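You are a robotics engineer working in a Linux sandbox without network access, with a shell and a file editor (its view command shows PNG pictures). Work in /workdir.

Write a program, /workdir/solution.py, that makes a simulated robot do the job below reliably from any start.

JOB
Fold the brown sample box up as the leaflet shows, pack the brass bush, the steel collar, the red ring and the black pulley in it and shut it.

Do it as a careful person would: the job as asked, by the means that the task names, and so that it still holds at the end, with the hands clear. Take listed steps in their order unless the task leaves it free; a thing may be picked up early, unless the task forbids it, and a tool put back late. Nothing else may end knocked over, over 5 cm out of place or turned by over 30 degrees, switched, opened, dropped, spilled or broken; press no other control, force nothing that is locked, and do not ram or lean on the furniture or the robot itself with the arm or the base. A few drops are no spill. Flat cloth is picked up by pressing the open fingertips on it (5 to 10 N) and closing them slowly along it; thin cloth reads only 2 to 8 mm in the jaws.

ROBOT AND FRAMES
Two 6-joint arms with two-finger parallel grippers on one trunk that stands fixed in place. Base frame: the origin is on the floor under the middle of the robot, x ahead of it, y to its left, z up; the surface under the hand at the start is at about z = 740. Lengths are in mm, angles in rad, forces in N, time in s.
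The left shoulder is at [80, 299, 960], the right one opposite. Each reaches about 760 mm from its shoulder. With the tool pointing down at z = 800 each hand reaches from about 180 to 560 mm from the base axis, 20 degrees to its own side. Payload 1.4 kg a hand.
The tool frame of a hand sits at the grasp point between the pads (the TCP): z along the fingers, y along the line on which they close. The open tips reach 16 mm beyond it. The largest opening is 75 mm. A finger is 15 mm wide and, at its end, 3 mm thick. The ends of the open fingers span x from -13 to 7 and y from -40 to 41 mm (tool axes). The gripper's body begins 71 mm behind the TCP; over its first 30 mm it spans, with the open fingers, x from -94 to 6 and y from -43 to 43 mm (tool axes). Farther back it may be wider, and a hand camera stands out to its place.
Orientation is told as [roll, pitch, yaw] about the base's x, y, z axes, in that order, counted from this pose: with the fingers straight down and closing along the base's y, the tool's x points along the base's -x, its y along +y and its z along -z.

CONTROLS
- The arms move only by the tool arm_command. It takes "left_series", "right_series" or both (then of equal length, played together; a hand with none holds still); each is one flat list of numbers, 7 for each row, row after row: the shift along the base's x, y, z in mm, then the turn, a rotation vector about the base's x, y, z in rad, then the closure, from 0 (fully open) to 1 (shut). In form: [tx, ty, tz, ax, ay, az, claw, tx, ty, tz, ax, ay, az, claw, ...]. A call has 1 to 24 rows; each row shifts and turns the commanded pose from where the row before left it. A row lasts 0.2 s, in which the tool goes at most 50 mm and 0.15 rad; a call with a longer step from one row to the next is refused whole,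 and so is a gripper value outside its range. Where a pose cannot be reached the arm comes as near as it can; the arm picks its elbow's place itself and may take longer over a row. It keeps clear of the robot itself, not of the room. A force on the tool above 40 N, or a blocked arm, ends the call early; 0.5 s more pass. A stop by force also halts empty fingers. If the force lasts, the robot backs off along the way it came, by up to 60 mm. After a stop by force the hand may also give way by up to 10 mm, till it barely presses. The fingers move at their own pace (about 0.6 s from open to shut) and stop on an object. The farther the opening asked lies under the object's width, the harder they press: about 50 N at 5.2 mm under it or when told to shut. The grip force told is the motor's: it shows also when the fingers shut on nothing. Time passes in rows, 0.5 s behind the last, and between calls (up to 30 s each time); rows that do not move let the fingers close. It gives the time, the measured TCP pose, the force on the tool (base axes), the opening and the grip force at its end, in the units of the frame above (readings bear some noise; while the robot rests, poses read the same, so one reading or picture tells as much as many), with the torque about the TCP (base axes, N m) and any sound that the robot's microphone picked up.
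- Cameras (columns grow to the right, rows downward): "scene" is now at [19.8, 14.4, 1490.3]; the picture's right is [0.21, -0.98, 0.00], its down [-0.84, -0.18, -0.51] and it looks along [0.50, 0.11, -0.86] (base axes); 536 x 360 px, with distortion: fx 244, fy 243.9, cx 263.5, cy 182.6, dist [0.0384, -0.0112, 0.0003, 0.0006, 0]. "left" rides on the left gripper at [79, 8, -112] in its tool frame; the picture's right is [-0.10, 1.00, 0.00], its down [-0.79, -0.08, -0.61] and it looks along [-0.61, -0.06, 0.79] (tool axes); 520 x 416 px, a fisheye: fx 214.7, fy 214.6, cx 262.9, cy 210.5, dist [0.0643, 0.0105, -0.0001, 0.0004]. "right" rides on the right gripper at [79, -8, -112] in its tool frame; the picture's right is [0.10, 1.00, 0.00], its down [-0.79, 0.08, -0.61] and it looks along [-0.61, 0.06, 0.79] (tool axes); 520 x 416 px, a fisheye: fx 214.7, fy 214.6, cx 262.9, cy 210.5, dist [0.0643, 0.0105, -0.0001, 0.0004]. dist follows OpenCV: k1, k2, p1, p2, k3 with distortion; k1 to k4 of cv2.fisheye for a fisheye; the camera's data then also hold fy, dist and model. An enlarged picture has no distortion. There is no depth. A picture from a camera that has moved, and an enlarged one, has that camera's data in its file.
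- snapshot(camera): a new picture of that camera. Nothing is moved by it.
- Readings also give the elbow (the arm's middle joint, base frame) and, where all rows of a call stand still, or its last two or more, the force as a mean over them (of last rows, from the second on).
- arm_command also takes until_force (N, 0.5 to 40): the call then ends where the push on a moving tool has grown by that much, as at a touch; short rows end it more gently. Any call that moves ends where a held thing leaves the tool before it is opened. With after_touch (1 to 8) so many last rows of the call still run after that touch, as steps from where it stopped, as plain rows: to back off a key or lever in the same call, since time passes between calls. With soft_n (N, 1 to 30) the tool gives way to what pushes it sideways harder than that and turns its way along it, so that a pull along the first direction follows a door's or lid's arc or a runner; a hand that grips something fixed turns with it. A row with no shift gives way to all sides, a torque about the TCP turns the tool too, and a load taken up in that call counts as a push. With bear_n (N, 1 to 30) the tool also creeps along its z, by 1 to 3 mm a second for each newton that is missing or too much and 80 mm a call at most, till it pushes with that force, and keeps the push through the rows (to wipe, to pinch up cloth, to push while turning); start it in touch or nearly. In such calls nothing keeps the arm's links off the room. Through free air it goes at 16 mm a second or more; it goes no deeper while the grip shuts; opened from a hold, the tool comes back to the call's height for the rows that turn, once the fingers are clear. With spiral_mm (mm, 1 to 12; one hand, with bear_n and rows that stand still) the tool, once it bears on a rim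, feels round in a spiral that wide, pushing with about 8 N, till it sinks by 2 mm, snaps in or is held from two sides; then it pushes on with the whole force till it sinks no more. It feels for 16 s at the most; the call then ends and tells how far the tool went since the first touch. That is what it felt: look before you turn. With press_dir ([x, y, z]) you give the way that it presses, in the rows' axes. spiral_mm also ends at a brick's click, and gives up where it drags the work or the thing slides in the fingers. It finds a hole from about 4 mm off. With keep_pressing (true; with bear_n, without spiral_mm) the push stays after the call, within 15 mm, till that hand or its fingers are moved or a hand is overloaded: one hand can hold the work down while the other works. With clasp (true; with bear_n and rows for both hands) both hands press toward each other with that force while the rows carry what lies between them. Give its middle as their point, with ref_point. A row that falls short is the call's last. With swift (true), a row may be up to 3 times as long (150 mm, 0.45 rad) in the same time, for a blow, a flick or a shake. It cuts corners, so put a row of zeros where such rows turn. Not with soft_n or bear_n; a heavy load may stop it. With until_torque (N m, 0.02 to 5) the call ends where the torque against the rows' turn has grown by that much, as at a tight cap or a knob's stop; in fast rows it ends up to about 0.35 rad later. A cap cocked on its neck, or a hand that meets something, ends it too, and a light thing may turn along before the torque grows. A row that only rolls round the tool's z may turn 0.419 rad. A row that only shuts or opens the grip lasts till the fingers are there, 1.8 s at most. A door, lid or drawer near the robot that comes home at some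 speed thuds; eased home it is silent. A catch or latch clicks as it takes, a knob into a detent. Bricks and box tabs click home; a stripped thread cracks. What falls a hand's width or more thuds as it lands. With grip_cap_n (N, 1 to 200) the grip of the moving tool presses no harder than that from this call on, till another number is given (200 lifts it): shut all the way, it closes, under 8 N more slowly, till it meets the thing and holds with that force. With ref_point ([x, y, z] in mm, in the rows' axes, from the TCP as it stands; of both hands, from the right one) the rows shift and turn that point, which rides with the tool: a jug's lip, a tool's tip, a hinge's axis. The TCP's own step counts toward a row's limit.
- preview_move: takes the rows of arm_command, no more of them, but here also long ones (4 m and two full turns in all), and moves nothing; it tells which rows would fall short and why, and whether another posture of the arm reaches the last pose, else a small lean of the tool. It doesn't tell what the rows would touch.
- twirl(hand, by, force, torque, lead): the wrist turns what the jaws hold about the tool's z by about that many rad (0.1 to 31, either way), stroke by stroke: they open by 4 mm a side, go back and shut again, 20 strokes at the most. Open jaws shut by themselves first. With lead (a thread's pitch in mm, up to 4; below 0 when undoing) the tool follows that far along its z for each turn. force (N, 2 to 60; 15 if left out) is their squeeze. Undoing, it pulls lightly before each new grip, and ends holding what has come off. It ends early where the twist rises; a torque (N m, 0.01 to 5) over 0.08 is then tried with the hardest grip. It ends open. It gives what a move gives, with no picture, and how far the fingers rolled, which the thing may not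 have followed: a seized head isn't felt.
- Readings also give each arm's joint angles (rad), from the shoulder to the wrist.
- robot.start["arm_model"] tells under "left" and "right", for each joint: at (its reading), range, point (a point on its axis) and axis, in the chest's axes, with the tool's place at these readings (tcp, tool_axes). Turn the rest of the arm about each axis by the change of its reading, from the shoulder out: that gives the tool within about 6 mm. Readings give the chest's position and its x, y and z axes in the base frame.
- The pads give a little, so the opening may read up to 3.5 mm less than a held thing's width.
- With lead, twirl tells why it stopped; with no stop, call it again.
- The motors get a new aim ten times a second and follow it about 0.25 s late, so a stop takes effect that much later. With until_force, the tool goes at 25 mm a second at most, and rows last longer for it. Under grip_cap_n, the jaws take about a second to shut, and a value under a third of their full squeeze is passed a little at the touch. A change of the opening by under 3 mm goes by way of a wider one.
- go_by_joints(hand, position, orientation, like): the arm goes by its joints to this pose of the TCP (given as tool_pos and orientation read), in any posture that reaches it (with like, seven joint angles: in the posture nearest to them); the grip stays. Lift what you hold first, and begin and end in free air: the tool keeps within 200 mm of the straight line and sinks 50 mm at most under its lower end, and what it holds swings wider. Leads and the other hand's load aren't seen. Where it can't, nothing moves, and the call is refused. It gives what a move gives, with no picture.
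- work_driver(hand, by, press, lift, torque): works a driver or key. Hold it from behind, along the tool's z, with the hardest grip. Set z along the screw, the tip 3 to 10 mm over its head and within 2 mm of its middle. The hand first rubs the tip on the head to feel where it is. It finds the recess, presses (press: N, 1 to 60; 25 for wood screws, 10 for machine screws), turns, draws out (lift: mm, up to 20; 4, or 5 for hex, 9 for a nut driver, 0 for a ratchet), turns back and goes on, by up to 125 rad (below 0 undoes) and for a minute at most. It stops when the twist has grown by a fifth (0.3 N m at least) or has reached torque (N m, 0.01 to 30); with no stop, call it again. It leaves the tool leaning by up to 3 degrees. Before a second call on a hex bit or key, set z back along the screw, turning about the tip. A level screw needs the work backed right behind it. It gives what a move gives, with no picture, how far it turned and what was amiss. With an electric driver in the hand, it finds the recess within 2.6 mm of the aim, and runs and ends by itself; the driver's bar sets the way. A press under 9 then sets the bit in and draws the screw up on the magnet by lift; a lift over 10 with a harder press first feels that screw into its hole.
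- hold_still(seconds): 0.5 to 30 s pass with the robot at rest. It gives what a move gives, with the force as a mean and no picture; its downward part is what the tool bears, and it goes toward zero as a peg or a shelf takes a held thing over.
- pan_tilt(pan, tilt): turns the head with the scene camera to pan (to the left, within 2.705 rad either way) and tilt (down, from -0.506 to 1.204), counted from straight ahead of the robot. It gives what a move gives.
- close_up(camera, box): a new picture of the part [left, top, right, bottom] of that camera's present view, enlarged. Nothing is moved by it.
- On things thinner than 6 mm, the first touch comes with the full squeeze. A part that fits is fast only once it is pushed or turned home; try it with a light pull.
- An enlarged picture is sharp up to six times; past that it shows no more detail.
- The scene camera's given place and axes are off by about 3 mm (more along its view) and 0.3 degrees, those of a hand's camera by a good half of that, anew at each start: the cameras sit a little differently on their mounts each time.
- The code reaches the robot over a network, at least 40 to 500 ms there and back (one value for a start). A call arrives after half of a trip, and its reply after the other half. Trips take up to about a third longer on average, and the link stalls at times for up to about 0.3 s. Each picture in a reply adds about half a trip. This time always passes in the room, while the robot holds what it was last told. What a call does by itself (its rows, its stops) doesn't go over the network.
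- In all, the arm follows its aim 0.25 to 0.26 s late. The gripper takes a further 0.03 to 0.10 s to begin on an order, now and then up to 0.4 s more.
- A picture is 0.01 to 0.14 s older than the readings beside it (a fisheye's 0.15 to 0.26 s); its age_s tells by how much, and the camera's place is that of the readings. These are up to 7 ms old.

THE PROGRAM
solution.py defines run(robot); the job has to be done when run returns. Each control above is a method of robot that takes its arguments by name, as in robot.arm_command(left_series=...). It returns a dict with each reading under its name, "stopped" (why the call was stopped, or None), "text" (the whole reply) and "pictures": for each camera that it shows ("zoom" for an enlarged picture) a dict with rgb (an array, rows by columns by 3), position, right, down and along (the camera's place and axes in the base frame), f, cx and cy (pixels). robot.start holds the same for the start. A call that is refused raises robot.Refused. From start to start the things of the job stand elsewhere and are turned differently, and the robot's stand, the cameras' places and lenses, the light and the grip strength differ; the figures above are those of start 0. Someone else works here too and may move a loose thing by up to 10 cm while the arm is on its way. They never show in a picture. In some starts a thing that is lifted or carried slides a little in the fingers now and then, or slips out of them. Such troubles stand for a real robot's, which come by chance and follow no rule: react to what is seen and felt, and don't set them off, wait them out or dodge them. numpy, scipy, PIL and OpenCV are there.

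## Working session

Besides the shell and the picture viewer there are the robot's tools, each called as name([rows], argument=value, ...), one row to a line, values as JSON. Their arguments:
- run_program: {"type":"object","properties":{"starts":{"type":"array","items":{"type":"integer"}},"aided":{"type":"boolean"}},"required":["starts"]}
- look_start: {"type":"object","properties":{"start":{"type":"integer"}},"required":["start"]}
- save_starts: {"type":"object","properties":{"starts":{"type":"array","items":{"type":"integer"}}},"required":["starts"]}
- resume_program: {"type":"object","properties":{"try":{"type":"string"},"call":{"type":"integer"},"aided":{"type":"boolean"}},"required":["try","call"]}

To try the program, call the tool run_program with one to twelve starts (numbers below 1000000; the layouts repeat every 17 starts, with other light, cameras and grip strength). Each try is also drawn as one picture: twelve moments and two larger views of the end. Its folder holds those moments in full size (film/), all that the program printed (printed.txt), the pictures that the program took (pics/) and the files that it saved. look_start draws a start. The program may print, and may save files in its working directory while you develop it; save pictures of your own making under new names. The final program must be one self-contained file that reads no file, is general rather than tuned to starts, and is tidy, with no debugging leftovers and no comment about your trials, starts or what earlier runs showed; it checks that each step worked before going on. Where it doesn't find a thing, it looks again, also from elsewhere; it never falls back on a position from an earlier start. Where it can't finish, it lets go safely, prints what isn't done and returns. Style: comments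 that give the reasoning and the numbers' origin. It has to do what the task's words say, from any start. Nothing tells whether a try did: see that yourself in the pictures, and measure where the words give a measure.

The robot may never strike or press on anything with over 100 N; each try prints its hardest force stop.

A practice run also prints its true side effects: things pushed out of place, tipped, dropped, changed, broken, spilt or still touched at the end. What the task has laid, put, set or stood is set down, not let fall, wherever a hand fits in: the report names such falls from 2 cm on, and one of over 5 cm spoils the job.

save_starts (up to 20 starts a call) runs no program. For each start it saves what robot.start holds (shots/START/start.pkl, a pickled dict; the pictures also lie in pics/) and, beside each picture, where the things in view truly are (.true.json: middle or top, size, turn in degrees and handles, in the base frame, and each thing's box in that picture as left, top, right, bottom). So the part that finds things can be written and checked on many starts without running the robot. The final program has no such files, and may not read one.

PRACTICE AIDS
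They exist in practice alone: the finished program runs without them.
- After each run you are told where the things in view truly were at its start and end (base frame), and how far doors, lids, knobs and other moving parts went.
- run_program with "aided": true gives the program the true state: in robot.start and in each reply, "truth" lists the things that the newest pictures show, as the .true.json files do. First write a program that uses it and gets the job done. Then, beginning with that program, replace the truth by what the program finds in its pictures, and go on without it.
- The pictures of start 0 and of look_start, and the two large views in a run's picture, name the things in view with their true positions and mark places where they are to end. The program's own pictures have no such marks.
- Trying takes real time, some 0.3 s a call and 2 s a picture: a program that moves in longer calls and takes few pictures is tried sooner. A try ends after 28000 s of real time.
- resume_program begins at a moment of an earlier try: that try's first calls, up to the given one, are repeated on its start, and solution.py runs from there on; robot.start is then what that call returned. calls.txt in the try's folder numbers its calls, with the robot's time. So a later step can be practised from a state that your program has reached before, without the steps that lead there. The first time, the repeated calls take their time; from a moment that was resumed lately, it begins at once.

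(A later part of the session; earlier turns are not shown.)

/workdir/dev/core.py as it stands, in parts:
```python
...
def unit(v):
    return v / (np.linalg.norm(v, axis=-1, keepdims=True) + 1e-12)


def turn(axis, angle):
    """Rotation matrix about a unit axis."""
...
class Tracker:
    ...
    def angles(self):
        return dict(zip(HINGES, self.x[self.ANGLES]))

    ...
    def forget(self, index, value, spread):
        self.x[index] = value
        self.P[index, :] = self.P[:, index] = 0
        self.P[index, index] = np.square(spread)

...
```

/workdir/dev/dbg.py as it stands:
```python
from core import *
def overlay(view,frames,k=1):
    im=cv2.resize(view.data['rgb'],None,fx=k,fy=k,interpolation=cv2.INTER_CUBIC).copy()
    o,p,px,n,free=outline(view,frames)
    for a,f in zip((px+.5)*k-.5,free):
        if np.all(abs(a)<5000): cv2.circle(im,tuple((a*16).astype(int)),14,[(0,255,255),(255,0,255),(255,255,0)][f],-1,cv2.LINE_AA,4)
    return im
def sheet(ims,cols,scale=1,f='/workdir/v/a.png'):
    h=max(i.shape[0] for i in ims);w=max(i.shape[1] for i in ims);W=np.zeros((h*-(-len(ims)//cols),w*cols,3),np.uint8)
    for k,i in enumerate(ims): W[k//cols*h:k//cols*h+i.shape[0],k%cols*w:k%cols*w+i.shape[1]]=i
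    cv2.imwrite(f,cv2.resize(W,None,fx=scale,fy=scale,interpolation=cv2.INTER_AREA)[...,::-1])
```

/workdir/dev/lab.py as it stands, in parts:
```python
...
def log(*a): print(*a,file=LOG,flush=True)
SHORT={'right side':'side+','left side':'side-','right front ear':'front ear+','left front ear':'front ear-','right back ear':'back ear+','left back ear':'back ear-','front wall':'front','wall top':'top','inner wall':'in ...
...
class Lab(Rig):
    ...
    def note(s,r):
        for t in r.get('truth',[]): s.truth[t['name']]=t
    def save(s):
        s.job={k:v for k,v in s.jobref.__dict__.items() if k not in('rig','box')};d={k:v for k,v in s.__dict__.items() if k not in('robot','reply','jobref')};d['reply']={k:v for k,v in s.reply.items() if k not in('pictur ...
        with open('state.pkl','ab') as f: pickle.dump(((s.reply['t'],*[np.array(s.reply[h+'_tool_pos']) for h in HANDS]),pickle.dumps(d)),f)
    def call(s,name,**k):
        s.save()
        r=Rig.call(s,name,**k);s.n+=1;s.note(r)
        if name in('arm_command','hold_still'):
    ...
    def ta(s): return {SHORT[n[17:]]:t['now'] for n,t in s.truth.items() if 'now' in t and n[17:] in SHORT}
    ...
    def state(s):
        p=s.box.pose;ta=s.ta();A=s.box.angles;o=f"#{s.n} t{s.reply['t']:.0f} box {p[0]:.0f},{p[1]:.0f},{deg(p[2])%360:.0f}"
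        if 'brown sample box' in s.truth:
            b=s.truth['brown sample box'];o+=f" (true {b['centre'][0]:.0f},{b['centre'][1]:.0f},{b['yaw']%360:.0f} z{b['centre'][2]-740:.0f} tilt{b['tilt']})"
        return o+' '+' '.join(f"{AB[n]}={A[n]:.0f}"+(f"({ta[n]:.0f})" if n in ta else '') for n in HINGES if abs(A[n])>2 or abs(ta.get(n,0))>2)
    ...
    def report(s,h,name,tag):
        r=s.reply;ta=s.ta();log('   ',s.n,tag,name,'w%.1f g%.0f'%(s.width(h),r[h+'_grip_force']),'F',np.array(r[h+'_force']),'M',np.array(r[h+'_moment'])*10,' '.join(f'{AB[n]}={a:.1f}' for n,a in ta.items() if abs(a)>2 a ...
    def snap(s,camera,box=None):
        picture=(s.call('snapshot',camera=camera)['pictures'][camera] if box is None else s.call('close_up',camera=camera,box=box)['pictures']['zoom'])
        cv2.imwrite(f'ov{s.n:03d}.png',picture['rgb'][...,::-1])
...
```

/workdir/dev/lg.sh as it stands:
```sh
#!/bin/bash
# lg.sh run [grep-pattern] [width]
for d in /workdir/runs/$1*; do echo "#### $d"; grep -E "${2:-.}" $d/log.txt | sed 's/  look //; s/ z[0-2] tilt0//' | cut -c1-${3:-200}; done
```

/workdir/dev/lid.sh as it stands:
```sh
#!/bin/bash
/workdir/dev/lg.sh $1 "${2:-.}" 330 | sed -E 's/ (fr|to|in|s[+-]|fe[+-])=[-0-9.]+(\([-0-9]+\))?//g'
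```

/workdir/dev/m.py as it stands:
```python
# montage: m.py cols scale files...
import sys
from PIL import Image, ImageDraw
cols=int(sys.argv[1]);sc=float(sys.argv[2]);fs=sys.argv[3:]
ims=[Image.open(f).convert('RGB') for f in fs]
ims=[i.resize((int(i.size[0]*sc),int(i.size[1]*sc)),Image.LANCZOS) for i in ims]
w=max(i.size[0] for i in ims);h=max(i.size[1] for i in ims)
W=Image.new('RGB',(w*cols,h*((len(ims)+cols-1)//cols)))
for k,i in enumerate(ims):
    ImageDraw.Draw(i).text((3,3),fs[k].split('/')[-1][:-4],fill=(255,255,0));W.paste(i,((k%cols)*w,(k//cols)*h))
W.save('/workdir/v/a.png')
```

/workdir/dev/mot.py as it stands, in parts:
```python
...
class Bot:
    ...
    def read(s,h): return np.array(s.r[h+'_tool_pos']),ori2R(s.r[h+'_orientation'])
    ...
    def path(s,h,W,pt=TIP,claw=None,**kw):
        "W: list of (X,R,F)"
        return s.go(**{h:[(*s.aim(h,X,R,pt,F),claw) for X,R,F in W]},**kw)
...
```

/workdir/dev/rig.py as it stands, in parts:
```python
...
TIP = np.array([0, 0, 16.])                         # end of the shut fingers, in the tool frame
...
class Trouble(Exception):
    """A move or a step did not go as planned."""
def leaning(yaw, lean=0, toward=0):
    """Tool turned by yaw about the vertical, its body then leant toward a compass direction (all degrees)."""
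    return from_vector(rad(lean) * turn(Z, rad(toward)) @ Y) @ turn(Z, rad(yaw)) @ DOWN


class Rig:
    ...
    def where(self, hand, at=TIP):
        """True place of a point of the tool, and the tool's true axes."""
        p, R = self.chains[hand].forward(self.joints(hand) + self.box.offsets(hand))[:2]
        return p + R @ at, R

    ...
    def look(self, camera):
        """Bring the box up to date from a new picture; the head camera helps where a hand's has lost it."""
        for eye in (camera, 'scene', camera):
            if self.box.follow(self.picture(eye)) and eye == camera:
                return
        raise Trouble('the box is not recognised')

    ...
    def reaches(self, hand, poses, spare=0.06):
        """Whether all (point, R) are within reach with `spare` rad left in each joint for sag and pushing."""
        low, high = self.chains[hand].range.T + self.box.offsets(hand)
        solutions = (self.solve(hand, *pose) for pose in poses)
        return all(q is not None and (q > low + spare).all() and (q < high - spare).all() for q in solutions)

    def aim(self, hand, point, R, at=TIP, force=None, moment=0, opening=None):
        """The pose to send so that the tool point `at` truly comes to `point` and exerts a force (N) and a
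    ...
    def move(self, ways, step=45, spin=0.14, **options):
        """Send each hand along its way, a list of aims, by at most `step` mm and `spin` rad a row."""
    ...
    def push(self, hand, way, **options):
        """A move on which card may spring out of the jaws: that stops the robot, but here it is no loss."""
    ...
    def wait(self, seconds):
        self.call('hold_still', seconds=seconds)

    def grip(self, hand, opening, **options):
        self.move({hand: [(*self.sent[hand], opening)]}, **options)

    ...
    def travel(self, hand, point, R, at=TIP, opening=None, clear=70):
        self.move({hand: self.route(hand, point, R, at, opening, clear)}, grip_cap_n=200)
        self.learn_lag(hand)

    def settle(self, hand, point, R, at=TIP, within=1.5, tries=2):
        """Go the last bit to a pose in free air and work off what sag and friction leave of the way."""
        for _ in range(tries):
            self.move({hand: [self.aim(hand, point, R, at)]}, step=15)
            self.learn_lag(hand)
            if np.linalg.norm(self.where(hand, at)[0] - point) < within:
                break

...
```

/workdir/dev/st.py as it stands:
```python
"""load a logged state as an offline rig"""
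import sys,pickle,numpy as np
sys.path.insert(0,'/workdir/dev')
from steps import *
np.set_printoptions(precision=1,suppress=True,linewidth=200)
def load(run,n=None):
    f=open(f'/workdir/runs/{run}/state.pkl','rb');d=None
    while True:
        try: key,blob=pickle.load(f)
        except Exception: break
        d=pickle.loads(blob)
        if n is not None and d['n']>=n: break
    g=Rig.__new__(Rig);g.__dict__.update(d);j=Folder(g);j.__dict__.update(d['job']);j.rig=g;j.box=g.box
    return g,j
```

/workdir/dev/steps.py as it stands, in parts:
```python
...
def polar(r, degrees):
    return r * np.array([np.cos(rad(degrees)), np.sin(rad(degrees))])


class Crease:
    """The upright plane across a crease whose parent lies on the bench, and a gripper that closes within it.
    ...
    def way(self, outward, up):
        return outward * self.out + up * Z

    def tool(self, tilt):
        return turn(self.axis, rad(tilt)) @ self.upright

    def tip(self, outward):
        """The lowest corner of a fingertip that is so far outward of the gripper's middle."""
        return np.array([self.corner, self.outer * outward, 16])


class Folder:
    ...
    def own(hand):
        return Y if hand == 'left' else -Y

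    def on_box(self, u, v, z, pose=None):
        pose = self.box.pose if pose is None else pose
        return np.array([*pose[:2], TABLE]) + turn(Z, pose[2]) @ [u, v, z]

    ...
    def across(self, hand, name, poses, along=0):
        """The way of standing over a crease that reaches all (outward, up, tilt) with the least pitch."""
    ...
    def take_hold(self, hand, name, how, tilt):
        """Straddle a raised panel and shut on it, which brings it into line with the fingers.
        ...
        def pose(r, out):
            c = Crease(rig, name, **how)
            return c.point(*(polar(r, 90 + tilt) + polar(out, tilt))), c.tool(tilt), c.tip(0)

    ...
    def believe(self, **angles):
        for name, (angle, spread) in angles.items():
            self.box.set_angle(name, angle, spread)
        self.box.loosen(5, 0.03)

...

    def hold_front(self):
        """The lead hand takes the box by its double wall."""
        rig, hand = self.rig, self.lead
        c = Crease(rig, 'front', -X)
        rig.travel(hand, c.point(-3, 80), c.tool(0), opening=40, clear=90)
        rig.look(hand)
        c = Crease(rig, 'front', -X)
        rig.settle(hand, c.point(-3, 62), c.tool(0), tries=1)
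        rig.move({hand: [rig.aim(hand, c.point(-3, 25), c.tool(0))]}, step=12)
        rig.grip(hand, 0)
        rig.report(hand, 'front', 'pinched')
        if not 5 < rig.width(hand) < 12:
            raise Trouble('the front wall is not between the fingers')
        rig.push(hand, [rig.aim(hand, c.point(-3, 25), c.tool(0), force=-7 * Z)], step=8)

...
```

```bash
cd /workdir; cat > solution.py <<'E'
import sys
sys.path.insert(0,'/workdir/dev')
from lab import *
from steps import *
@guarded
def run(g,j):
    rig=g;hand=j.lead
    point, R = rig.where(hand)
    shift = np.r_[j.station[0], 10 * j.own(hand)[1], 0] - j.on_box(0, 0, 0) * [1, 1, 0]
    rig.push(hand, [rig.aim(hand, point + k * shift, R, force=-2 * Z) for k in (0, 0.5, 1)], step=15)
    j.box.forget(np.arange(2), j.box.pose[:2] + (rig.where(hand)[0] - point)[:2], [5, 5])
    rig.push(hand, [rig.aim(hand, point + shift, R, force=-7 * Z)], step=8)
    rig.look('scene'); log('== shifted',g.n)
    hand=j.rear
    how=dict(camera=-X,pitch=20)
    r=j.take_hold(hand,'flap',how,0); log('== held',g.n,r)
    c=Crease(rig,'back',**how)
    def at(b,l,f,pull=3,lift=2):
        place=polar(48.5,b)+polar(143,b+l)+polar(r,b+l+f)
        return rig.aim(hand,c.point(*place),c.tool(b+l+f-90),c.tip(0),c.way(*(polar(pull,b+l)+polar(lift,b+l+90))))
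    for b,l,f in((2,2,85),(6,6,80),(12,10,76),(20,10,74),(30,10,72),(40,10,70)):
        rig.move({hand:[at(b,l,f)]},step=12,spin=0.1); g.snap('scene'); g.report(hand,'lid','%d %d %d'%(b,l,f))
E
sed -i 's/name==.lid. and n\[:4\]!=.fron./name=="lid" and n[:4]!="fron" and n not in("top","inner")/' dev/lab.py; grep -c 'not in("top"' dev/lab.py
```

```text
1
```

resume_program(try="062_start1", call=381, aided=true)

```text
start 1: the program ran to its end; ended at 651 s after 21 calls; force stops 0; side effects: sample box front is still touched; sample box inner is still touched; sample box flap is still touched; picture: runs/064_start1/film.png
truly, at the start (base frame, mm): brown sample box middle [422.0, 85.0, 741.0], turned 154.0 degrees; brass bush middle [466.0, 335.0, 750.0], turned 19.0 degrees; brown sample box inside top [421.0, 84.0, 743.0], turned 154.0 degrees; steel collar middle [650.0, -270.0, 748.0], turned -135.0 degrees; red ring middle [504.0, -323.0, 749.0], turned 139.0 degrees; black pulley middle [615.0, 423.0, 749.0], turned 102.0 degrees; brown sample box lid middle [337.0, -92.0, 741.0], turned to -0.0 degrees (shut 90.0, open 0.0); brown sample box lid flap middle [298.0, -174.0, 741.0], turned to 0.0 degrees (shut 90.0, open 0.0); brown sample box right lid wing middle [241.0, -49.0, 741.0], turned to 0.0 degrees (shut 90.0, open 0.0); brown sample box back wall middle [378.0, -6.0, 741.0], turned to -0.0 degrees (shut 90.0, open 0.0); brown sample box left lid wing middle [431.0, -140.0, 741.0], turned to 0.0 degrees (shut 90.0, open 0.0); brown sample box right back ear middle [275.0, 45.0, 741.0], turned to 0.0 degrees (shut 90.0, open 0.0); brown sample box left back ear middle [483.0, -55.0, 741.0], turned to 0.0 degrees (shut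 90.0, open 0.0); brown sample box right side middle [318.0, 135.0, 741.0], turned to 0.0 degrees (shut 90.0, open 0.0); brown sample box left side middle [526.0, 35.0, 741.0], turned to 0.0 degrees (shut 90.0, open 0.0); brown sample box front wall middle [466.0, 176.0, 741.0], turned to -0.0 degrees (shut 90.0, open 0.0)
truly, at the end (base frame, mm): brown sample box middle [386.0, 5.0, 744.0], turned -179.0 degrees; brass bush middle [466.0, 335.0, 750.0], turned 19.0 degrees; brown sample box inside top [386.0, 4.0, 745.0], turned -179.0 degrees; steel collar middle [650.0, -270.0, 748.0], turned -135.0 degrees; red ring middle [504.0, -323.0, 749.0], turned 139.0 degrees; black pulley middle [615.0, 423.0, 749.0], turned 102.0 degrees; brown sample box wall top middle [384.0, 79.0, 790.0], turned to 80.9 degrees (shut 90.0, open 0.0); brown sample box lid flap middle [391.0, -187.0, 897.0], turned to 63.7 degrees (shut 90.0, open 0.0); brown sample box inner wall middle [384.0, 76.0, 767.0], turned to 99.6 degrees (shut 90.0, open 0.0); brown sample box front wall middle [384.0, 82.0, 766.0], turned to 90.5 degrees (shut 90.0, open 0.0); brown sample box right front ear middle [321.0, 78.0, 766.0], turned to 90.0 degrees (shut 90.0, open 0.0); brown sample box lid middle [390.0, -157.0, 820.0], turned to 38.3 degrees (shut 90.0, open 0.0); brown sample box right side middle [294.0, 4.0, 768.0], turned to 88.8 degrees (shut 90.0, open 0.0); brown sample box left side middle [478.0, 8.0, 768.0], turned to 88.8 degrees (shut 90.0, open 0.0); brown sample box right lid wing middle [299.0, -146.0, 833.0], turned to 79.3 degrees (shut 90.0, open 0.0); brown sample box left lid wing middle [480.0, -141.0, 833.0], turned to 79.2 degrees (shut 90.0, open 0.0)
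truly, parts that move: brown sample box lid turns from 90 (shut) to 0 (open) degrees: -0 at the start, -0 to 38.3 on the way, 38.3 at the end; brown sample box lid flap turns from 90 (shut) to 0 (open) degrees: 0 at the start, 0 to 90.1 on the way, 63.7 at the end; brown sample box right lid wing turns from 90 (shut) to 0 (open) degrees: 0 at the start, 0 to 79.3 on the way, 79.3 at the end; brown sample box back wall turns from 90 (shut) to 0 (open) degrees: -0 at the start, -0 to -0 on the way, -0 at the end; brown sample box left lid wing turns from 90 (shut) to 0 (open) degrees: 0 at the start, 0 to 79.2 on the way, 79.2 at the end; brown sample box right back ear turns from 90 (shut) to 0 (open) degrees: 0 at the start, 0 to 75.5 on the way, 75.5 at the end; brown sample box left back ear turns from 90 (shut) to 0 (open) degrees: 0 at the start, 0 to 76.5 on the way, 76.5 at the end; brown sample box right side turns from 90 (shut) to 0 (open) degrees: 0 at the start, 0 to 88.8 on the way, 88.8 at the end
```

```bash
cd /workdir; cut -c1-240 runs/064_start1/log.txt; ls runs/064_start1/ov*; python3 dev/m.py 3 1 $(ls runs/064_start1/ov* | tail -6)
```

```text
resumed 0.0 /workdir/runs/063_start1/state.pkl call 381
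  look scene 0.99 232 d0 #384 t634 box 384,10,182 (true 387,8,182 z1 tilt0) fr=88(90) to=79(80) in=100(100) fl=82(80) s+=89(89) fe+=90(90) be+=77(76) w+=81(79) s-=90(89) fe-=90(90) be-=77(76) w-=80(79)
== shifted 384
  look right 0.96 174 d0 #386 t636 box 384,10,182 (true 387,8,182 z1 tilt0) fr=88(90) to=79(80) in=100(100) fl=82(80) s+=89(89) fe+=90(90) be+=77(76) w+=81(79) s-=90(89) fe-=90(90) be-=77(76) w-=80(79)
    389 caught flap w4.3 g0 F [0.1 0.4 0.1] M [ 0.3  0.3 -0.1] fl=88.8
    390 pinched flap w2.2 g57 F [-2.6 -0.3 -0.1] M [ 0.  -0.9 -0.1] fl=90.1
== held 390 19.829324373837927
    392 2 2 85 lid w2.2 g56 F [ 1.8  2.  -1.2] M [ 0.6  1.4 -0.2] fl=86.6 w+=79.3 w-=79.2 be+=75.5 be-=76.5 s+=88.8 s-=88.8
    394 6 6 80 lid w2.2 g57 F [-0.5  1.1 -1.8] M [ 1.   1.2 -0.7] li=4.5 fl=81.6 w+=79.3 w-=79.2 be+=75.5 be-=76.5 s+=88.8 s-=88.8
    396 12 10 76 lid w2.2 g57 F [ 0.3  1.2 -2.1] M [1.  0.3 0.3] li=8.5 fl=77.7 w+=79.3 w-=79.2 be+=75.5 be-=76.5 s+=88.8 s-=88.8
    398 20 10 74 lid w2.2 g57 F [ 0.3  0.2 -1.9] M [0.7 1.2 0.2] li=14.3 fl=74.9 w+=79.3 w-=79.2 be+=75.5 be-=76.5 s+=88.8 s-=88.8
    400 30 10 72 lid w2.2 g57 F [ 3.   1.1 -2.3] M [ 0.7  2.2 -2.1] li=26.1 fl=69.5 w+=79.3 w-=79.2 be+=75.5 be-=76.5 s+=88.8 s-=88.8
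    402 40 10 70 lid w2.2 g57 F [ 2.5  0.9 -3. ] M [ 0.8  3.6 -3.4] li=38.3 fl=63.7 w+=79.3 w-=79.2 be+=75.5 be-=76.5 s+=88.8 s-=88.8
END #402 t650 box 384,10,182 (true 386,5,181 z4 tilt2) fr=88(90) to=79(81) in=100(100) li=-0(38) fl=82(64) s+=89(89) fe+=90(90) be+=77(76) w+=81(79) s-=90(89) fe-=90(90) be-=77(76) w-=80(79)
runs/064_start1/ov384.png
runs/064_start1/ov386.png
runs/064_start1/ov392.png
runs/064_start1/ov394.png
runs/064_start1/ov396.png
runs/064_start1/ov398.png
runs/064_start1/ov400.png
runs/064_start1/ov402.png
```

View /workdir/v/a.png

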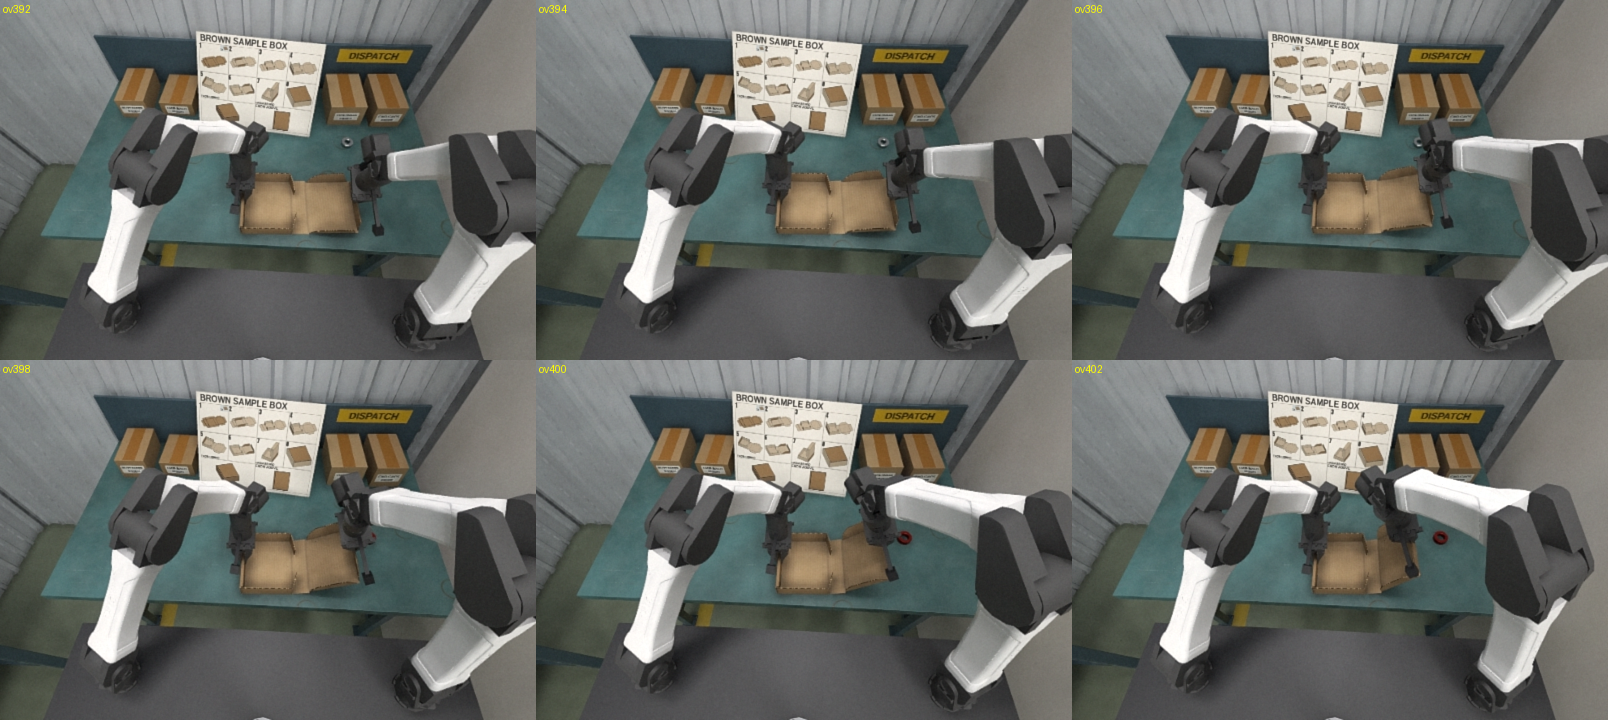

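```bash
cd /workdir
python3 - <<'E'
import re
s=open('dev/lab.py').read()
s=s.replace("""        for t in r.get('truth',[]): s.truth[t['name']]=t
""","""        for t in r.get('truth',[]): s.truth[t['name']]=t
        now={t['name']:t for t in r.get('truth',[])}
        if now: s.fresh=set(now)
        if 'brown sample box lid' in now and 'brown sample box' in now and 'brown sample box back wall' not in now:
            d=np.array(now['brown sample box lid']['pivot'])-now['brown sample box']['centre'];n='brown sample box back wall'
            s.truth[n]={'now':deg(np.arctan2(d[2]-125*np.sin(rad(now['brown sample box']['tilt'])),np.hypot(*d[:2])-76.5))};s.fresh.add(n)
""")
s=s.replace("""r=s.reply;ta=s.ta();log(""","""r=s.reply;ta={SHORT[n[17:]]:t['now'] for n,t in s.truth.items() if 'now' in t and n[17:] in SHORT and n in s.fresh};log(""")
open('dev/lab.py','w').write(s)
s=open('dev/steps.py').read()
i=s.index('    def hold_front(self):')
open('dev/old_lid.py','w').write(s[i:])
s=s[:i]+'''    def over_floor(self, swung):
        """The lead hand's tool over the floor: at 0 it closes along the back crease with its camera to the front,
        at 1 it has swung round a quarter turn and leans out of the lid's way."""
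        front = deg(self.box.pose[2]) - 90
        side = self.own(self.lead)[1]
        return (turn(Y, rad(-12 * swung)) @ leaning(front - 180 + side * 90 * swung, 15 + 25 * swung, front))

    def hold_ears(self):
        """The back ears spring out over the back wall and would wedge it. The lead hand's open fingers draw both
        in, and their tips then stand on the floor, which holds the box down as well."""
        rig, hand = self.rig, self.lead
        rig.travel(hand, self.on_box(0, 108, 70), self.over_floor(0), opening=75, clear=80)
        rig.look(hand)
        R = self.over_floor(0)
        rig.settle(hand, self.on_box(0, 110, 50), R, tries=1)
        rig.settle(hand, self.on_box(0, 110, 13), R, tries=1)
        pull = unit(self.on_box(0, 0, 0) - self.on_box(0, 1, 0))
        rig.move({hand: [rig.aim(hand, self.on_box(0, 66, 13), R, force=4 * pull)]}, step=10)
        rig.snap('scene'); rig.report(hand, 'lid', 'drawn')
        spot = self.on_box(0, 66, 4.5)
        rig.move({hand: [rig.aim(hand, spot, R, force=4 * pull - 4 * Z)]}, step=4)
        rig.move({hand: [rig.aim(hand, spot, R, force=2 * pull - 12 * Z)]}, step=10)
        return spot

    def lift_lid(self):
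        rig, hand = self.rig, self.rear
        how = self.across(hand, 'flap', [(0, 25, 0), (-60, 140, 25)])
        r = self.take_hold(hand, 'flap', how, 0)
        c = Crease(rig, 'back', **how)

        def at(back, lid, flap, outward=0, up=0, r=r):
            place = polar(48.5, back) + polar(143, back + lid) + polar(r, back + lid + flap)
            return rig.aim(hand, c.point(*place), c.tool(back + lid + flap - 90), c.tip(0), c.way(outward, up))

        rig.push(hand, [at(0, 0, 90, 2, -6)], step=8)
        self.spot = self.hold_ears()
        for b, l, f in ((3, 3, 85), (12, 8, 78), (22, 10, 74), (33, 10, 72)):
            rig.move({hand: [at(b, l, f, *(polar(2, b + l) + polar(2, b + l + 90)))]}, step=12, spin=0.1)
            rig.snap('scene'); rig.report(hand, 'lid', 'lift %d' % b)
        rig.wait(2)
        rig.move({hand: [at(22, 6, 76), at(14, 3, 80)]}, step=15)
        rig.grip(hand, 40)
        rig.move({hand: [at(14, 3, 80, r=70)]}, step=20)
        self.believe(back=(13, 5), lid=(4, 4), **{'back ear' + k: (112, 6) for k in '+-'})
        rig.look(hand)

    def on_lid(self, c, back, lid, r=128, off=0, force=0):
        """Aim for the rear hand's shut fingertips on the lid's outer face, r from its crease."""
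        place = polar(48.5, back) + polar(r, back + lid) + polar(3 + off, back + lid - 90)
        # Under a low lid the fingers' sloping back carries its corner, so the tips stay that much below it.
        place += polar((143 - r) * np.tan(rad(max(0, 50 - back - lid))), back + lid - 90)
        return c.point(*place), c.tool(-50), TIP, c.way(*polar(force, back + lid + 80))

    def raise_back(self):
        rig, hand = self.rig, self.rear
        c, back, lid = Crease(rig, 'back', -X), self.box.angles['back'], self.box.angles['lid']
        if back + lid < 12:
            raise Trouble('the lid does not stay off the bench')
        corner = polar(48.5, back) + polar(143, back + lid)
        rig.travel(hand, c.point(*(corner + [30, -10])), c.tool(-50), opening=0, clear=corner[1] + 60)
        rig.move({hand: [rig.aim(hand, *self.on_lid(c, back, lid, off=3))]}, step=12)
        for b in np.linspace(back, 48, 4)[1:]:
            rig.move({hand: [rig.aim(hand, *self.on_lid(c, b, lid + 6, force=2))]}, step=15)
            rig.snap('scene'); rig.report(hand, 'lid', 'up %.0f' % b)
        lead = self.lead
        rig.move({lead: [rig.aim(lead, self.spot, self.over_floor(0), force=-10 * Z, opening=0)]})
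        rig.grip(lead, 0)
        rig.move({lead: [rig.aim(lead, self.spot, self.over_floor(k), force=-10 * Z) for k in np.linspace(0, 1, 7)]})
        rig.snap('scene'); rig.report(lead, 'lid', 'swung')
        for b in (60, 72, 84):
            rig.move({hand: [rig.aim(hand, *self.on_lid(c, b, lid + 8, force=2))]}, step=15)
            rig.snap('scene'); rig.report(hand, 'lid', 'up %.0f' % b)
        rig.wait(2)
        rig.move({hand: [rig.aim(hand, *self.on_lid(c, b, lid, off=off)) for b, off in ((75, 0), (60, 0), (45, 10), (42, 40))]},
                 step=25)
        self.believe(back=(43, 8), lid=(lid + 2, 6), **{'back ear' + k: (85, 3) for k in '+-'})
        rig.look(hand)
'''
open('dev/steps.py','w').write(s)
E
cat > dev/t17.py <<'E'
from st import *
g,j=load('060_start1',375)
for x in (385,400):
 for y in (125,110,90):
  g.box.x[:2]=x,y
  print(x,y,[int(g.reaches('left',[(j.on_box(0,66,4),j.over_floor(k))])) for k in np.linspace(0,1,7)],g.reaches('left',[(j.on_box(0,110,z),j.over_floor(0)) for z in (13,70)]),j.across('right', 'flap', [(0, 25, 0), (-60, 140, 25)]))
  c=Crease(g,'back',-X)
  print([int(g.reaches('right',[j.on_lid(c,b,8)[:2]])) for b in range(10,100,10)])
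print(j.over_floor(0),j.over_floor(1))
E
cd dev; python3 t17.py; cd ..
cat > solution.py <<'E'
import sys
sys.path.insert(0,'/workdir/dev')
from lab import *
from steps import *
@guarded
def run(g,j):
    j.lift_lid(); log('== lifted',g.n); j.raise_back(); log('== back',g.n)
E
```

```text
385 125 [1, 1, 1, 1, 1, 1, 1] True {'camera': array([-1., -0., -0.]), 'along': 0, 'pitch': 10}
[1, 1, 1, 1, 1, 1, 1, 1, 1]
385 110 [1, 1, 1, 1, 1, 1, 1] True {'camera': array([-1., -0., -0.]), 'along': 0, 'pitch': 10}
[1, 1, 1, 1, 1, 1, 1, 1, 1]
385 90 [1, 1, 1, 1, 1, 1, 1] True {'camera': array([-1., -0., -0.]), 'along': 0, 'pitch': 10}
[1, 1, 1, 1, 1, 1, 1, 1, 1]
400 125 [1, 1, 1, 1, 1, 1, 1] True {'camera': array([-1., -0., -0.]), 'along': 0, 'pitch': 10}
[1, 1, 1, 1, 1, 1, 1, 1, 1]
400 110 [1, 1, 1, 1, 1, 1, 1] True {'camera': array([-1., -0., -0.]), 'along': 0, 'pitch': 10}
[1, 1, 1, 1, 1, 1, 1, 1, 1]
400 90 [1, 1, 1, 1, 1, 1, 1] True {'camera': array([-1., -0., -0.]), 'along': 0, 'pitch': 10}
[1, 1, 1, 1, 1, 1, 1, 1, 1]
[[-0.   1.   0. ]
 [ 1.   0.  -0.3]
 [-0.3 -0.  -1. ]] [[-1.   0.1  0.2]
 [-0.   0.8 -0.6]
 [-0.2 -0.6 -0.7]]
```

resume_program(try="060_start1", call=375, aided=true)

```text
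start 1: the program ran to its end; ended at 658 s after 28 calls; force stops 0; side effects: sample box is still touched; sample box right back ear is still touched; sample box left back ear is still touched; picture: runs/065_start1/film.png
truly, at the start (base frame, mm): brown sample box middle [422.0, 85.0, 741.0], turned 154.0 degrees; brass bush middle [466.0, 335.0, 750.0], turned 19.0 degrees; brown sample box inside top [421.0, 84.0, 743.0], turned 154.0 degrees; steel collar middle [650.0, -270.0, 748.0], turned -135.0 degrees; red ring middle [504.0, -323.0, 749.0], turned 139.0 degrees; black pulley middle [615.0, 423.0, 749.0], turned 102.0 degrees; brown sample box lid middle [337.0, -92.0, 741.0], turned to -0.0 degrees (shut 90.0, open 0.0); brown sample box lid flap middle [298.0, -174.0, 741.0], turned to 0.0 degrees (shut 90.0, open 0.0); brown sample box right lid wing middle [241.0, -49.0, 741.0], turned to 0.0 degrees (shut 90.0, open 0.0); brown sample box back wall middle [378.0, -6.0, 741.0], turned to -0.0 degrees (shut 90.0, open 0.0); brown sample box left lid wing middle [431.0, -140.0, 741.0], turned to 0.0 degrees (shut 90.0, open 0.0); brown sample box right back ear middle [275.0, 45.0, 741.0], turned to 0.0 degrees (shut 90.0, open 0.0); brown sample box left back ear middle [483.0, -55.0, 741.0], turned to 0.0 degrees (shut 90.0, open 0.0); brown sample box right side middle [318.0, 135.0, 741.0], turned to 0.0 degrees (shut 90.0, open 0.0); brown sample box left side middle [526.0, 35.0, 741.0], turned to 0.0 degrees (shut 90.0, open 0.0); brown sample box front wall middle [466.0, 176.0, 741.0], turned to -0.0 degrees (shut 90.0, open 0.0)
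truly, at the end (base frame, mm): brown sample box middle [393.0, 113.0, 741.0], turned -178.0 degrees; brown sample box inside top [393.0, 111.0, 743.0], turned -178.0 degrees; steel collar middle [650.0, -270.0, 748.0], turned -135.0 degrees; red ring middle [504.0, -323.0, 749.0], turned 139.0 degrees; brown sample box back wall middle [397.0, 13.0, 746.0], turned to 10.3 degrees (shut 90.0, open 0.0); brown sample box right back ear middle [322.0, 56.0, 766.0], turned to 136.3 degrees (shut 90.0, open 0.0); brown sample box left back ear middle [462.0, 53.0, 766.0], turned to 112.8 degrees (shut 90.0, open 0.0); brown sample box lid flap middle [404.0, -151.0, 794.0], turned to 80.1 degrees (shut 90.0, open 0.0); brown sample box right side middle [301.0, 109.0, 766.0], turned to 88.7 degrees (shut 90.0, open 0.0); brown sample box left side middle [485.0, 117.0, 766.0], turned to 88.7 degrees (shut 90.0, open 0.0); brown sample box inner wall middle [390.0, 183.0, 767.0], turned to 99.0 degrees (shut 90.0, open 0.0); brown sample box lid middle [401.0, -81.0, 762.0], turned to -0.5 degrees (shut 90.0, open 0.0); brown sample box wall top middle [390.0, 187.0, 790.0], turned to 80.0 degrees (shut 90.0, open 0.0); brown sample box left lid wing middle [491.0, -77.0, 780.0], turned to 79.2 degrees (shut 90.0, open 0.0); brown sample box right lid wing middle [310.0, -85.0, 780.0], turned to 79.3 degrees (shut 90.0, open 0.0); box leaflet middle [797.0, 61.0, 873.0], turned -97.0 degrees
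truly, parts that move: brown sample box lid turns from 90 (shut) to 0 (open) degrees: -0 at the start, -0.5 to 11.5 on the way, -0.5 at the end; brown sample box lid flap turns from 90 (shut) to 0 (open) degrees: 0 at the start, 0 to 89.8 on the way, 80.1 at the end; brown sample box right lid wing turns from 90 (shut) to 0 (open) degrees: 0 at the start, 0 to 79.3 on the way, 79.3 at the end; brown sample box back wall turns from 90 (shut) to 0 (open) degrees: -0 at the start, -0 to 32.3 on the way, 10.3 at the end; brown sample box left lid wing turns from 90 (shut) to 0 (open) degrees: 0 at the start, 0 to 79.3 on the way, 79.2 at the end; brown sample box right back ear turns from 90 (shut) to 0 (open) degrees: 0 at the start, 0 to 136.3 on the way, 136.3 at the end; brown sample box left back ear turns from 90 (shut) to 0 (open) degrees: 0 at the start, 0 to 114.1 on the way, 112.8 at the end; brown sample box right side turns from 90 (shut) to 0 (open) degrees: 0 at the start, 0 to 88.7 on the way, 88.7 at the end
```

```bash
cd /workdir; dev/lid.sh 065; python3 dev/m.py 3 1 $(ls runs/065_start1/ov* | tail -15 | head -9)
```

```text
#### /workdir/runs/065_start1
resumed 0.0 /workdir/runs/062_start1/state.pkl call 375
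right 0.97 162 d0 #377 t626 box 391,113,182 (true 393,111,182) fl=81(80) be+=77(76) w+=81(79) be-=77(76) w-=80(79)
    380 caught flap w4.6 g0 F [-0.6  0.3  0.6] M [-0.1  0.4 -0.1] fl=86.4
    381 pinched flap w1.9 g58 F [-0.2 -0.6 -0.4] M [0.3 0.4 0.1] fl=89.8
left 1.00 89 d0 #384 t636 box 391,113,182 (true 392,114,182) fl=81(90) be+=77(75) w+=80(79) be-=77(76) w-=80(79)
    388 drawn lid w74.5 g0 F [ 1.4 -1.4 -1. ] M [0.1 0.1 0.2] fl=89.6 w+=79.3 w-=79.2 be+=134.8 be-=114.0
    392 lift 3 lid w2.2 g57 F [-1.6  0.5 -1.7] M [ 1.1 -2.7  0.5] li=2.2 fl=85.1 w+=79.3 ba=3.0 w-=79.2 be+=136.0 be-=113.1
    394 lift 12 lid w1.9 g57 F [ 0.2  1.6 -2.1] M [ 0.6 -0.8  0.6] li=8.2 fl=78.5 w+=79.3 ba=11.1 w-=79.2 be+=136.1 be-=113.0
    396 lift 22 lid w2.2 g57 F [ 0.2 -1.  -1.1] M [ 0.8  3.8 -0.4] li=11.5 fl=73.0 w+=79.3 ba=20.6 w-=79.2 be+=136.1 be-=113.0
    398 lift 33 lid w2.2 g57 F [-3.  -3.8 -2.7] M [ 3.  -3.4  1.7] li=11.2 fl=70.8 w+=79.3 ba=32.2 w-=79.2 be+=136.1 be-=113.0
right 0.99 139 d0 #403 t658 box 391,114,182 (true 393,113,182) ba=10(10) fl=81(80) be+=112(136) w+=81(79) be-=112(113) w-=80(79)
== lifted 403
Traceback (most recent call last):
  File "/workdir/dev/lab.py", line 73, in run
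    try: f(g,job)
  File "solution.py", line 7, in run
    j.lift_lid(); log('== lifted',g.n); j.raise_back(); log('== back',g.n)
  File "/workdir/dev/steps.py", line 474, in raise_back
    raise Trouble('the lid does not stay off the bench')
rig.Trouble: the lid does not stay off the bench
END #403 t658 box 391,114,182 (true 393,113,182) ba=10(10) fl=81(80) be+=112(136) w+=81(79) be-=112(113) w-=80(79)
```

```bash
cd /workdir; ls runs/065_start1/ov* runs/065_start1/pics | tr '\n' ' '; python3 - <<'E'
from PIL import Image
import glob
d='/workdir/runs/065_start1/'
a=Image.open(d+'ov384.png').resize((780,624));b=Image.open(d+'ov403.png').resize((780,624))
c=Image.open(d+'ov388.png').crop((170,120,350,264)).resize((780,624),Image.LANCZOS)
fs=sorted(glob.glob(d+'pics/*left.png'));print(fs)
e=Image.open(fs[-1]).resize((780,624))
W=Image.new('RGB',(1560,1248));[W.paste(i,(780*(k%2),624*(k//2))) for k,i in enumerate((a,b,c,e))];W.save('v/a.png')
E
```

```text
runs/065_start1/ov377.png runs/065_start1/ov384.png runs/065_start1/ov388.png runs/065_start1/ov392.png runs/065_start1/ov394.png runs/065_start1/ov396.png runs/065_start1/ov398.png runs/065_start1/ov403.png  runs/065_start1/pics: 427_scene.json 427_scene.png 429_right.json 429_right.png 436_left.json 436_left.png 440_scene.json 440_scene.png 444_scene.json 444_scene.png 446_scene.json 446_scene.png 448_scene.json 448_scene.png 450_scene.json 450_scene.png 455_right.json 455_right.png ['/workdir/runs/065_start1/pics/436_left.png']
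```

View /workdir/v/a.png

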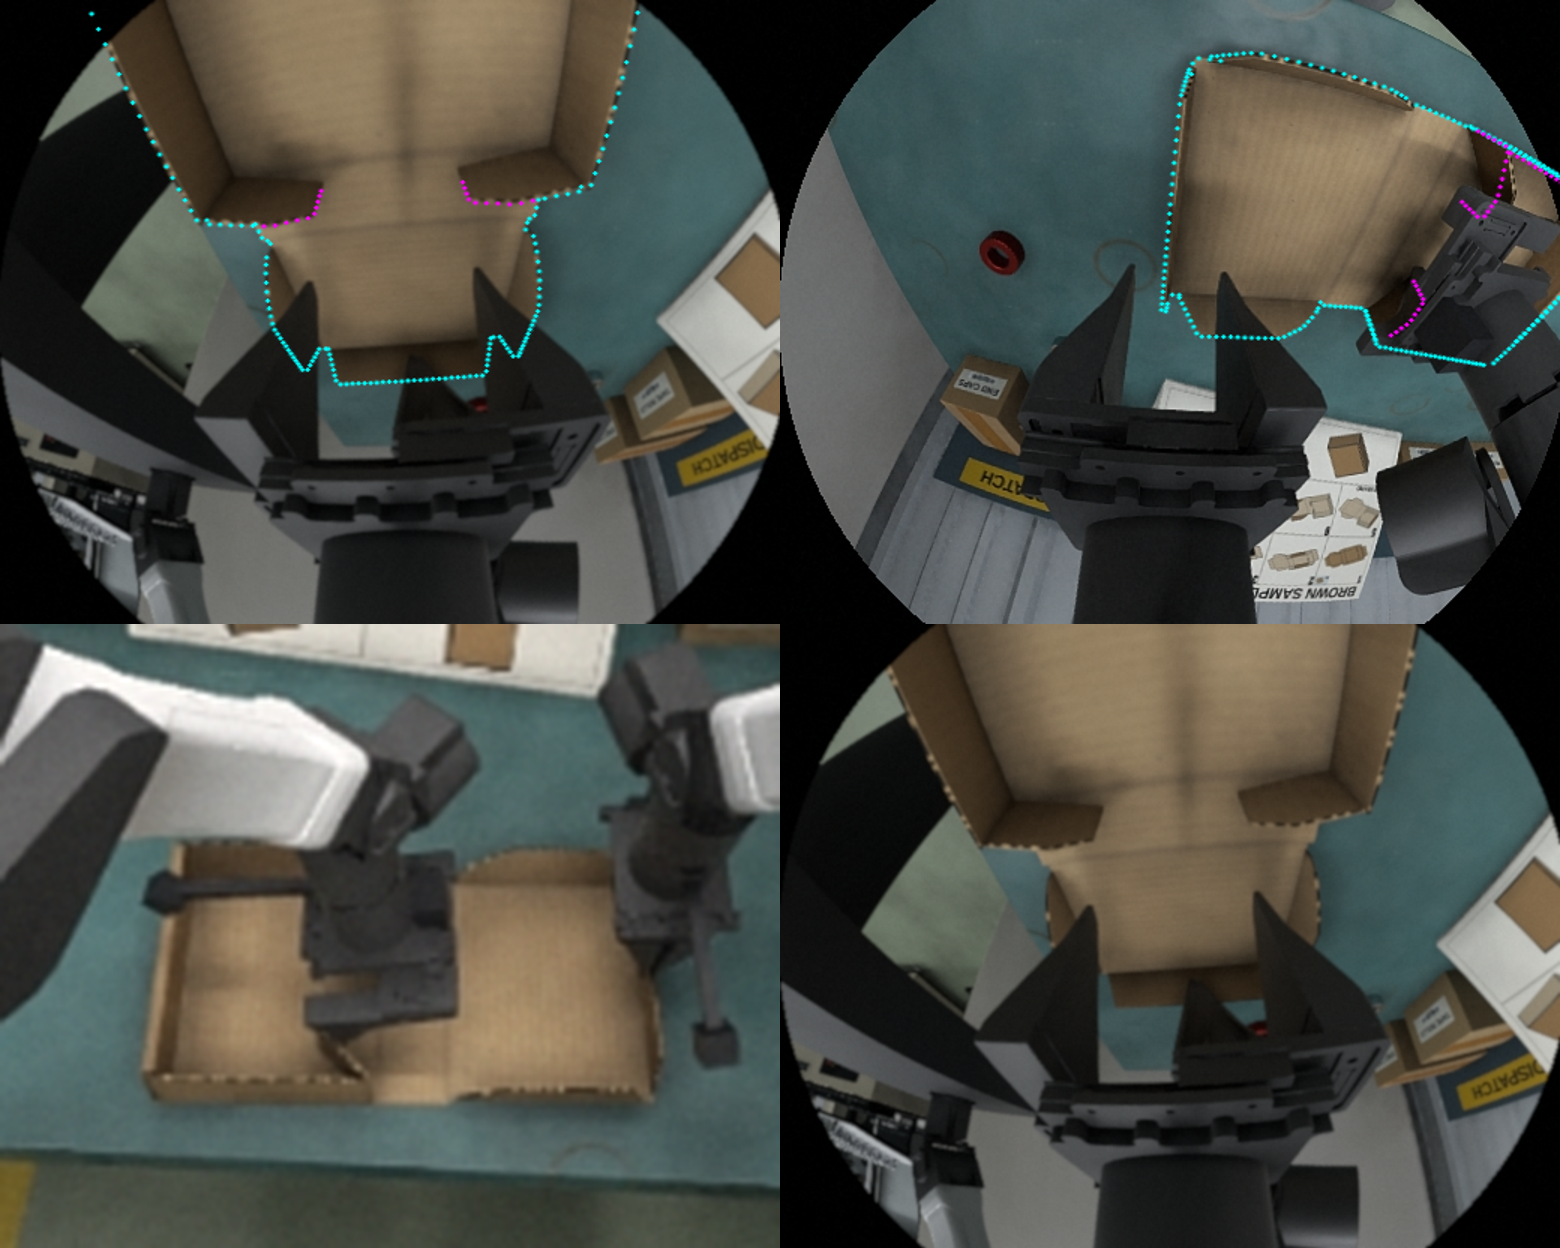

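```bash
cd /workdir; cat > dev/t18.py <<'E'
import sys
from st import *
f=open(f'/workdir/runs/{sys.argv[1]}/state.pkl','rb');h=sys.argv[2];lo,hi=map(int,sys.argv[3:5])
while True:
    try: key,blob=pickle.load(f)
    except Exception: break
    d=pickle.loads(blob)
    if not lo<=d['n']<=hi: continue
    g=Rig.__new__(Rig);g.__dict__.update(d);p,R=g.where(h);P=g.box.pose;T=turn(Z,P[2])
    print(d['n'],(p-[*P[:2],TABLE])@T,'x',R[:,0]@T*10,'z',R[:,2]@T*10,'F',np.array(d['reply'][h+'_force'])@T,'w',d['reply'][h+'_grip_width'])
E
cd dev; python3 t18.py 065_start1 left 384 403
```

```text
384 [ -1.1 106.8  68.1] x [ 0.1 -9.6 -2.7] z [ 0.   2.7 -9.6] F [ 3.1 -1.6 -0.4] w 74.5
385 [  0.5 112.2  52.5] x [-0.1 -9.7 -2.6] z [ 0.   2.6 -9.7] F [ 2.3 -1.6  1.5] w 74.5
386 [  1.9 110.   11.8] x [-0.1 -9.7 -2.6] z [ 0.   2.6 -9.7] F [ 1.7 -1.6  0.7] w 74.5
387 [ 5.5 46.4  5.9] x [ 0.2 -9.8 -1.9] z [ 0.2  1.9 -9.8] F [-1.4  1.4 -1. ] w 74.5
388 [ 5.5 46.4  5.9] x [ 0.2 -9.8 -1.9] z [ 0.2  1.9 -9.8] F [-1.4  1.4 -1. ] w 74.5
389 [ 6.  46.4  3.8] x [ 0.2 -9.8 -1.9] z [ 0.2  1.9 -9.8] F [1.8 0.6 7.8] w 74.5
390 [ 7.3 47.9  2.9] x [ 0.2 -9.8 -1.9] z [ 0.2  1.9 -9.8] F [ 1.   0.7 14.8] w 74.2
391 [ 6.6 47.4  2.7] x [ 0.2 -9.8 -1.9] z [ 0.2  1.9 -9.8] F [ 2.3 -1.1 13.6] w 74.5
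392 [ 6.6 47.4  2.7] x [ 0.2 -9.8 -1.9] z [ 0.2  1.9 -9.8] F [ 2.3 -1.1 13.6] w 74.5
393 [ 6.5 47.7  2.8] x [ 0.2 -9.8 -1.9] z [ 0.2  1.9 -9.8] F [ 1.2  0.9 14.8] w 74.5
394 [ 6.5 47.7  2.8] x [ 0.2 -9.8 -1.9] z [ 0.2  1.9 -9.8] F [ 1.2  0.9 14.8] w 74.5
395 [ 6.5 47.8  2.8] x [ 0.2 -9.8 -1.9] z [ 0.2  1.9 -9.8] F [ 2.1  0.  13.8] w 74.2
396 [ 6.5 47.8  2.8] x [ 0.2 -9.8 -1.9] z [ 0.2  1.9 -9.8] F [ 2.1  0.  13.8] w 74.2
397 [ 6.4 47.9  2.8] x [ 0.2 -9.8 -1.9] z [ 0.2  1.9 -9.8] F [ 1.7  0.9 14. ] w 74.2
398 [ 6.4 47.9  2.8] x [ 0.2 -9.8 -1.9] z [ 0.2  1.9 -9.8] F [ 1.7  0.9 14. ] w 74.2
399 [ 6.3 47.9  2.8] x [ 0.2 -9.8 -1.9] z [ 0.2  1.9 -9.8] F [ 2.5  1.1 14.1] w 74.2
400 [ 6.2 47.9  2.8] x [ 0.2 -9.8 -1.9] z [ 0.1  1.9 -9.8] F [ 1.1  0.5 13.2] w 74.5
401 [ 6.1 47.8  2.8] x [ 0.2 -9.8 -1.9] z [ 0.1  1.9 -9.8] F [ 1.3  0.4 13.7] w 74.5
402 [ 6.1 47.8  2.7] x [ 0.2 -9.8 -1.9] z [ 0.1  1.9 -9.8] F [ 1.7  1.  14. ] w 74.5
403 [ 6.4 48.7  2.7] x [ 0.1 -9.8 -1.9] z [ 0.2  1.9 -9.8] F [ 1.7  1.  14. ] w 74.5
```

```bash
cd /workdir
python3 - <<'E'
s=open('dev/steps.py').read()
a=s.index("        pull = unit(self.on_box(0, 0, 0)");b=s.index("    def lift_lid")
s=s[:a]+'''        rig.settle(hand, self.on_box(0, 52, 13), R)
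        rig.snap('scene'); rig.report(hand, 'lid', 'drawn')
        spot = self.on_box(0, 52, 3)
        rig.move({hand: [rig.aim(hand, spot, R, force=-4 * Z)]}, step=4)
        rig.move({hand: [rig.aim(hand, spot, R, force=-12 * Z)]}, step=10)

'''+s[b:]
s=s.replace("self.spot = self.hold_ears()","self.hold_ears()").replace("if back + lid < 12:","if back + lid < 8:")
s=s.replace("        lead = self.lead\n","        lead = self.lead\n        spot = rig.where(lead)[0]\n").replace("self.spot","spot")
open('dev/steps.py','w').write(s)
E
cat > solution.py <<'E'
import sys
sys.path.insert(0,'/workdir/dev')
from lab import *
from steps import *
@guarded
def run(g,j):
    j.raise_back(); log('== back',g.n)
E
```

```text
(no output)
```

resume_program(try="065_start1", call=455, aided=true)

```text
refused: call: 1 to 403 in that try
```

```bash
cd /workdir; tail -4 runs/065_start1/calls.txt | cut -c1-150; dev/lid.sh 066; python3 dev/m.py 3 1 $(ls runs/066_start1/ov* | tail -9)
```

```text
400 655.8 s arm_command
401 656.8 s arm_command
402 658.0 s arm_command
403 658.1 s snapshot
#### /workdir/runs/066*grep: /workdir/runs/066*/log.txt: No such file or directory
ls: cannot access 'runs/066_start1/ov*': No such file or directory
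Traceback (most recent call last):
  File "/workdir/dev/m.py", line 7, in <module>
    w=max(i.size[0] for i in ims);h=max(i.size[1] for i in ims)
ValueError: max() iterable argument is empty
```

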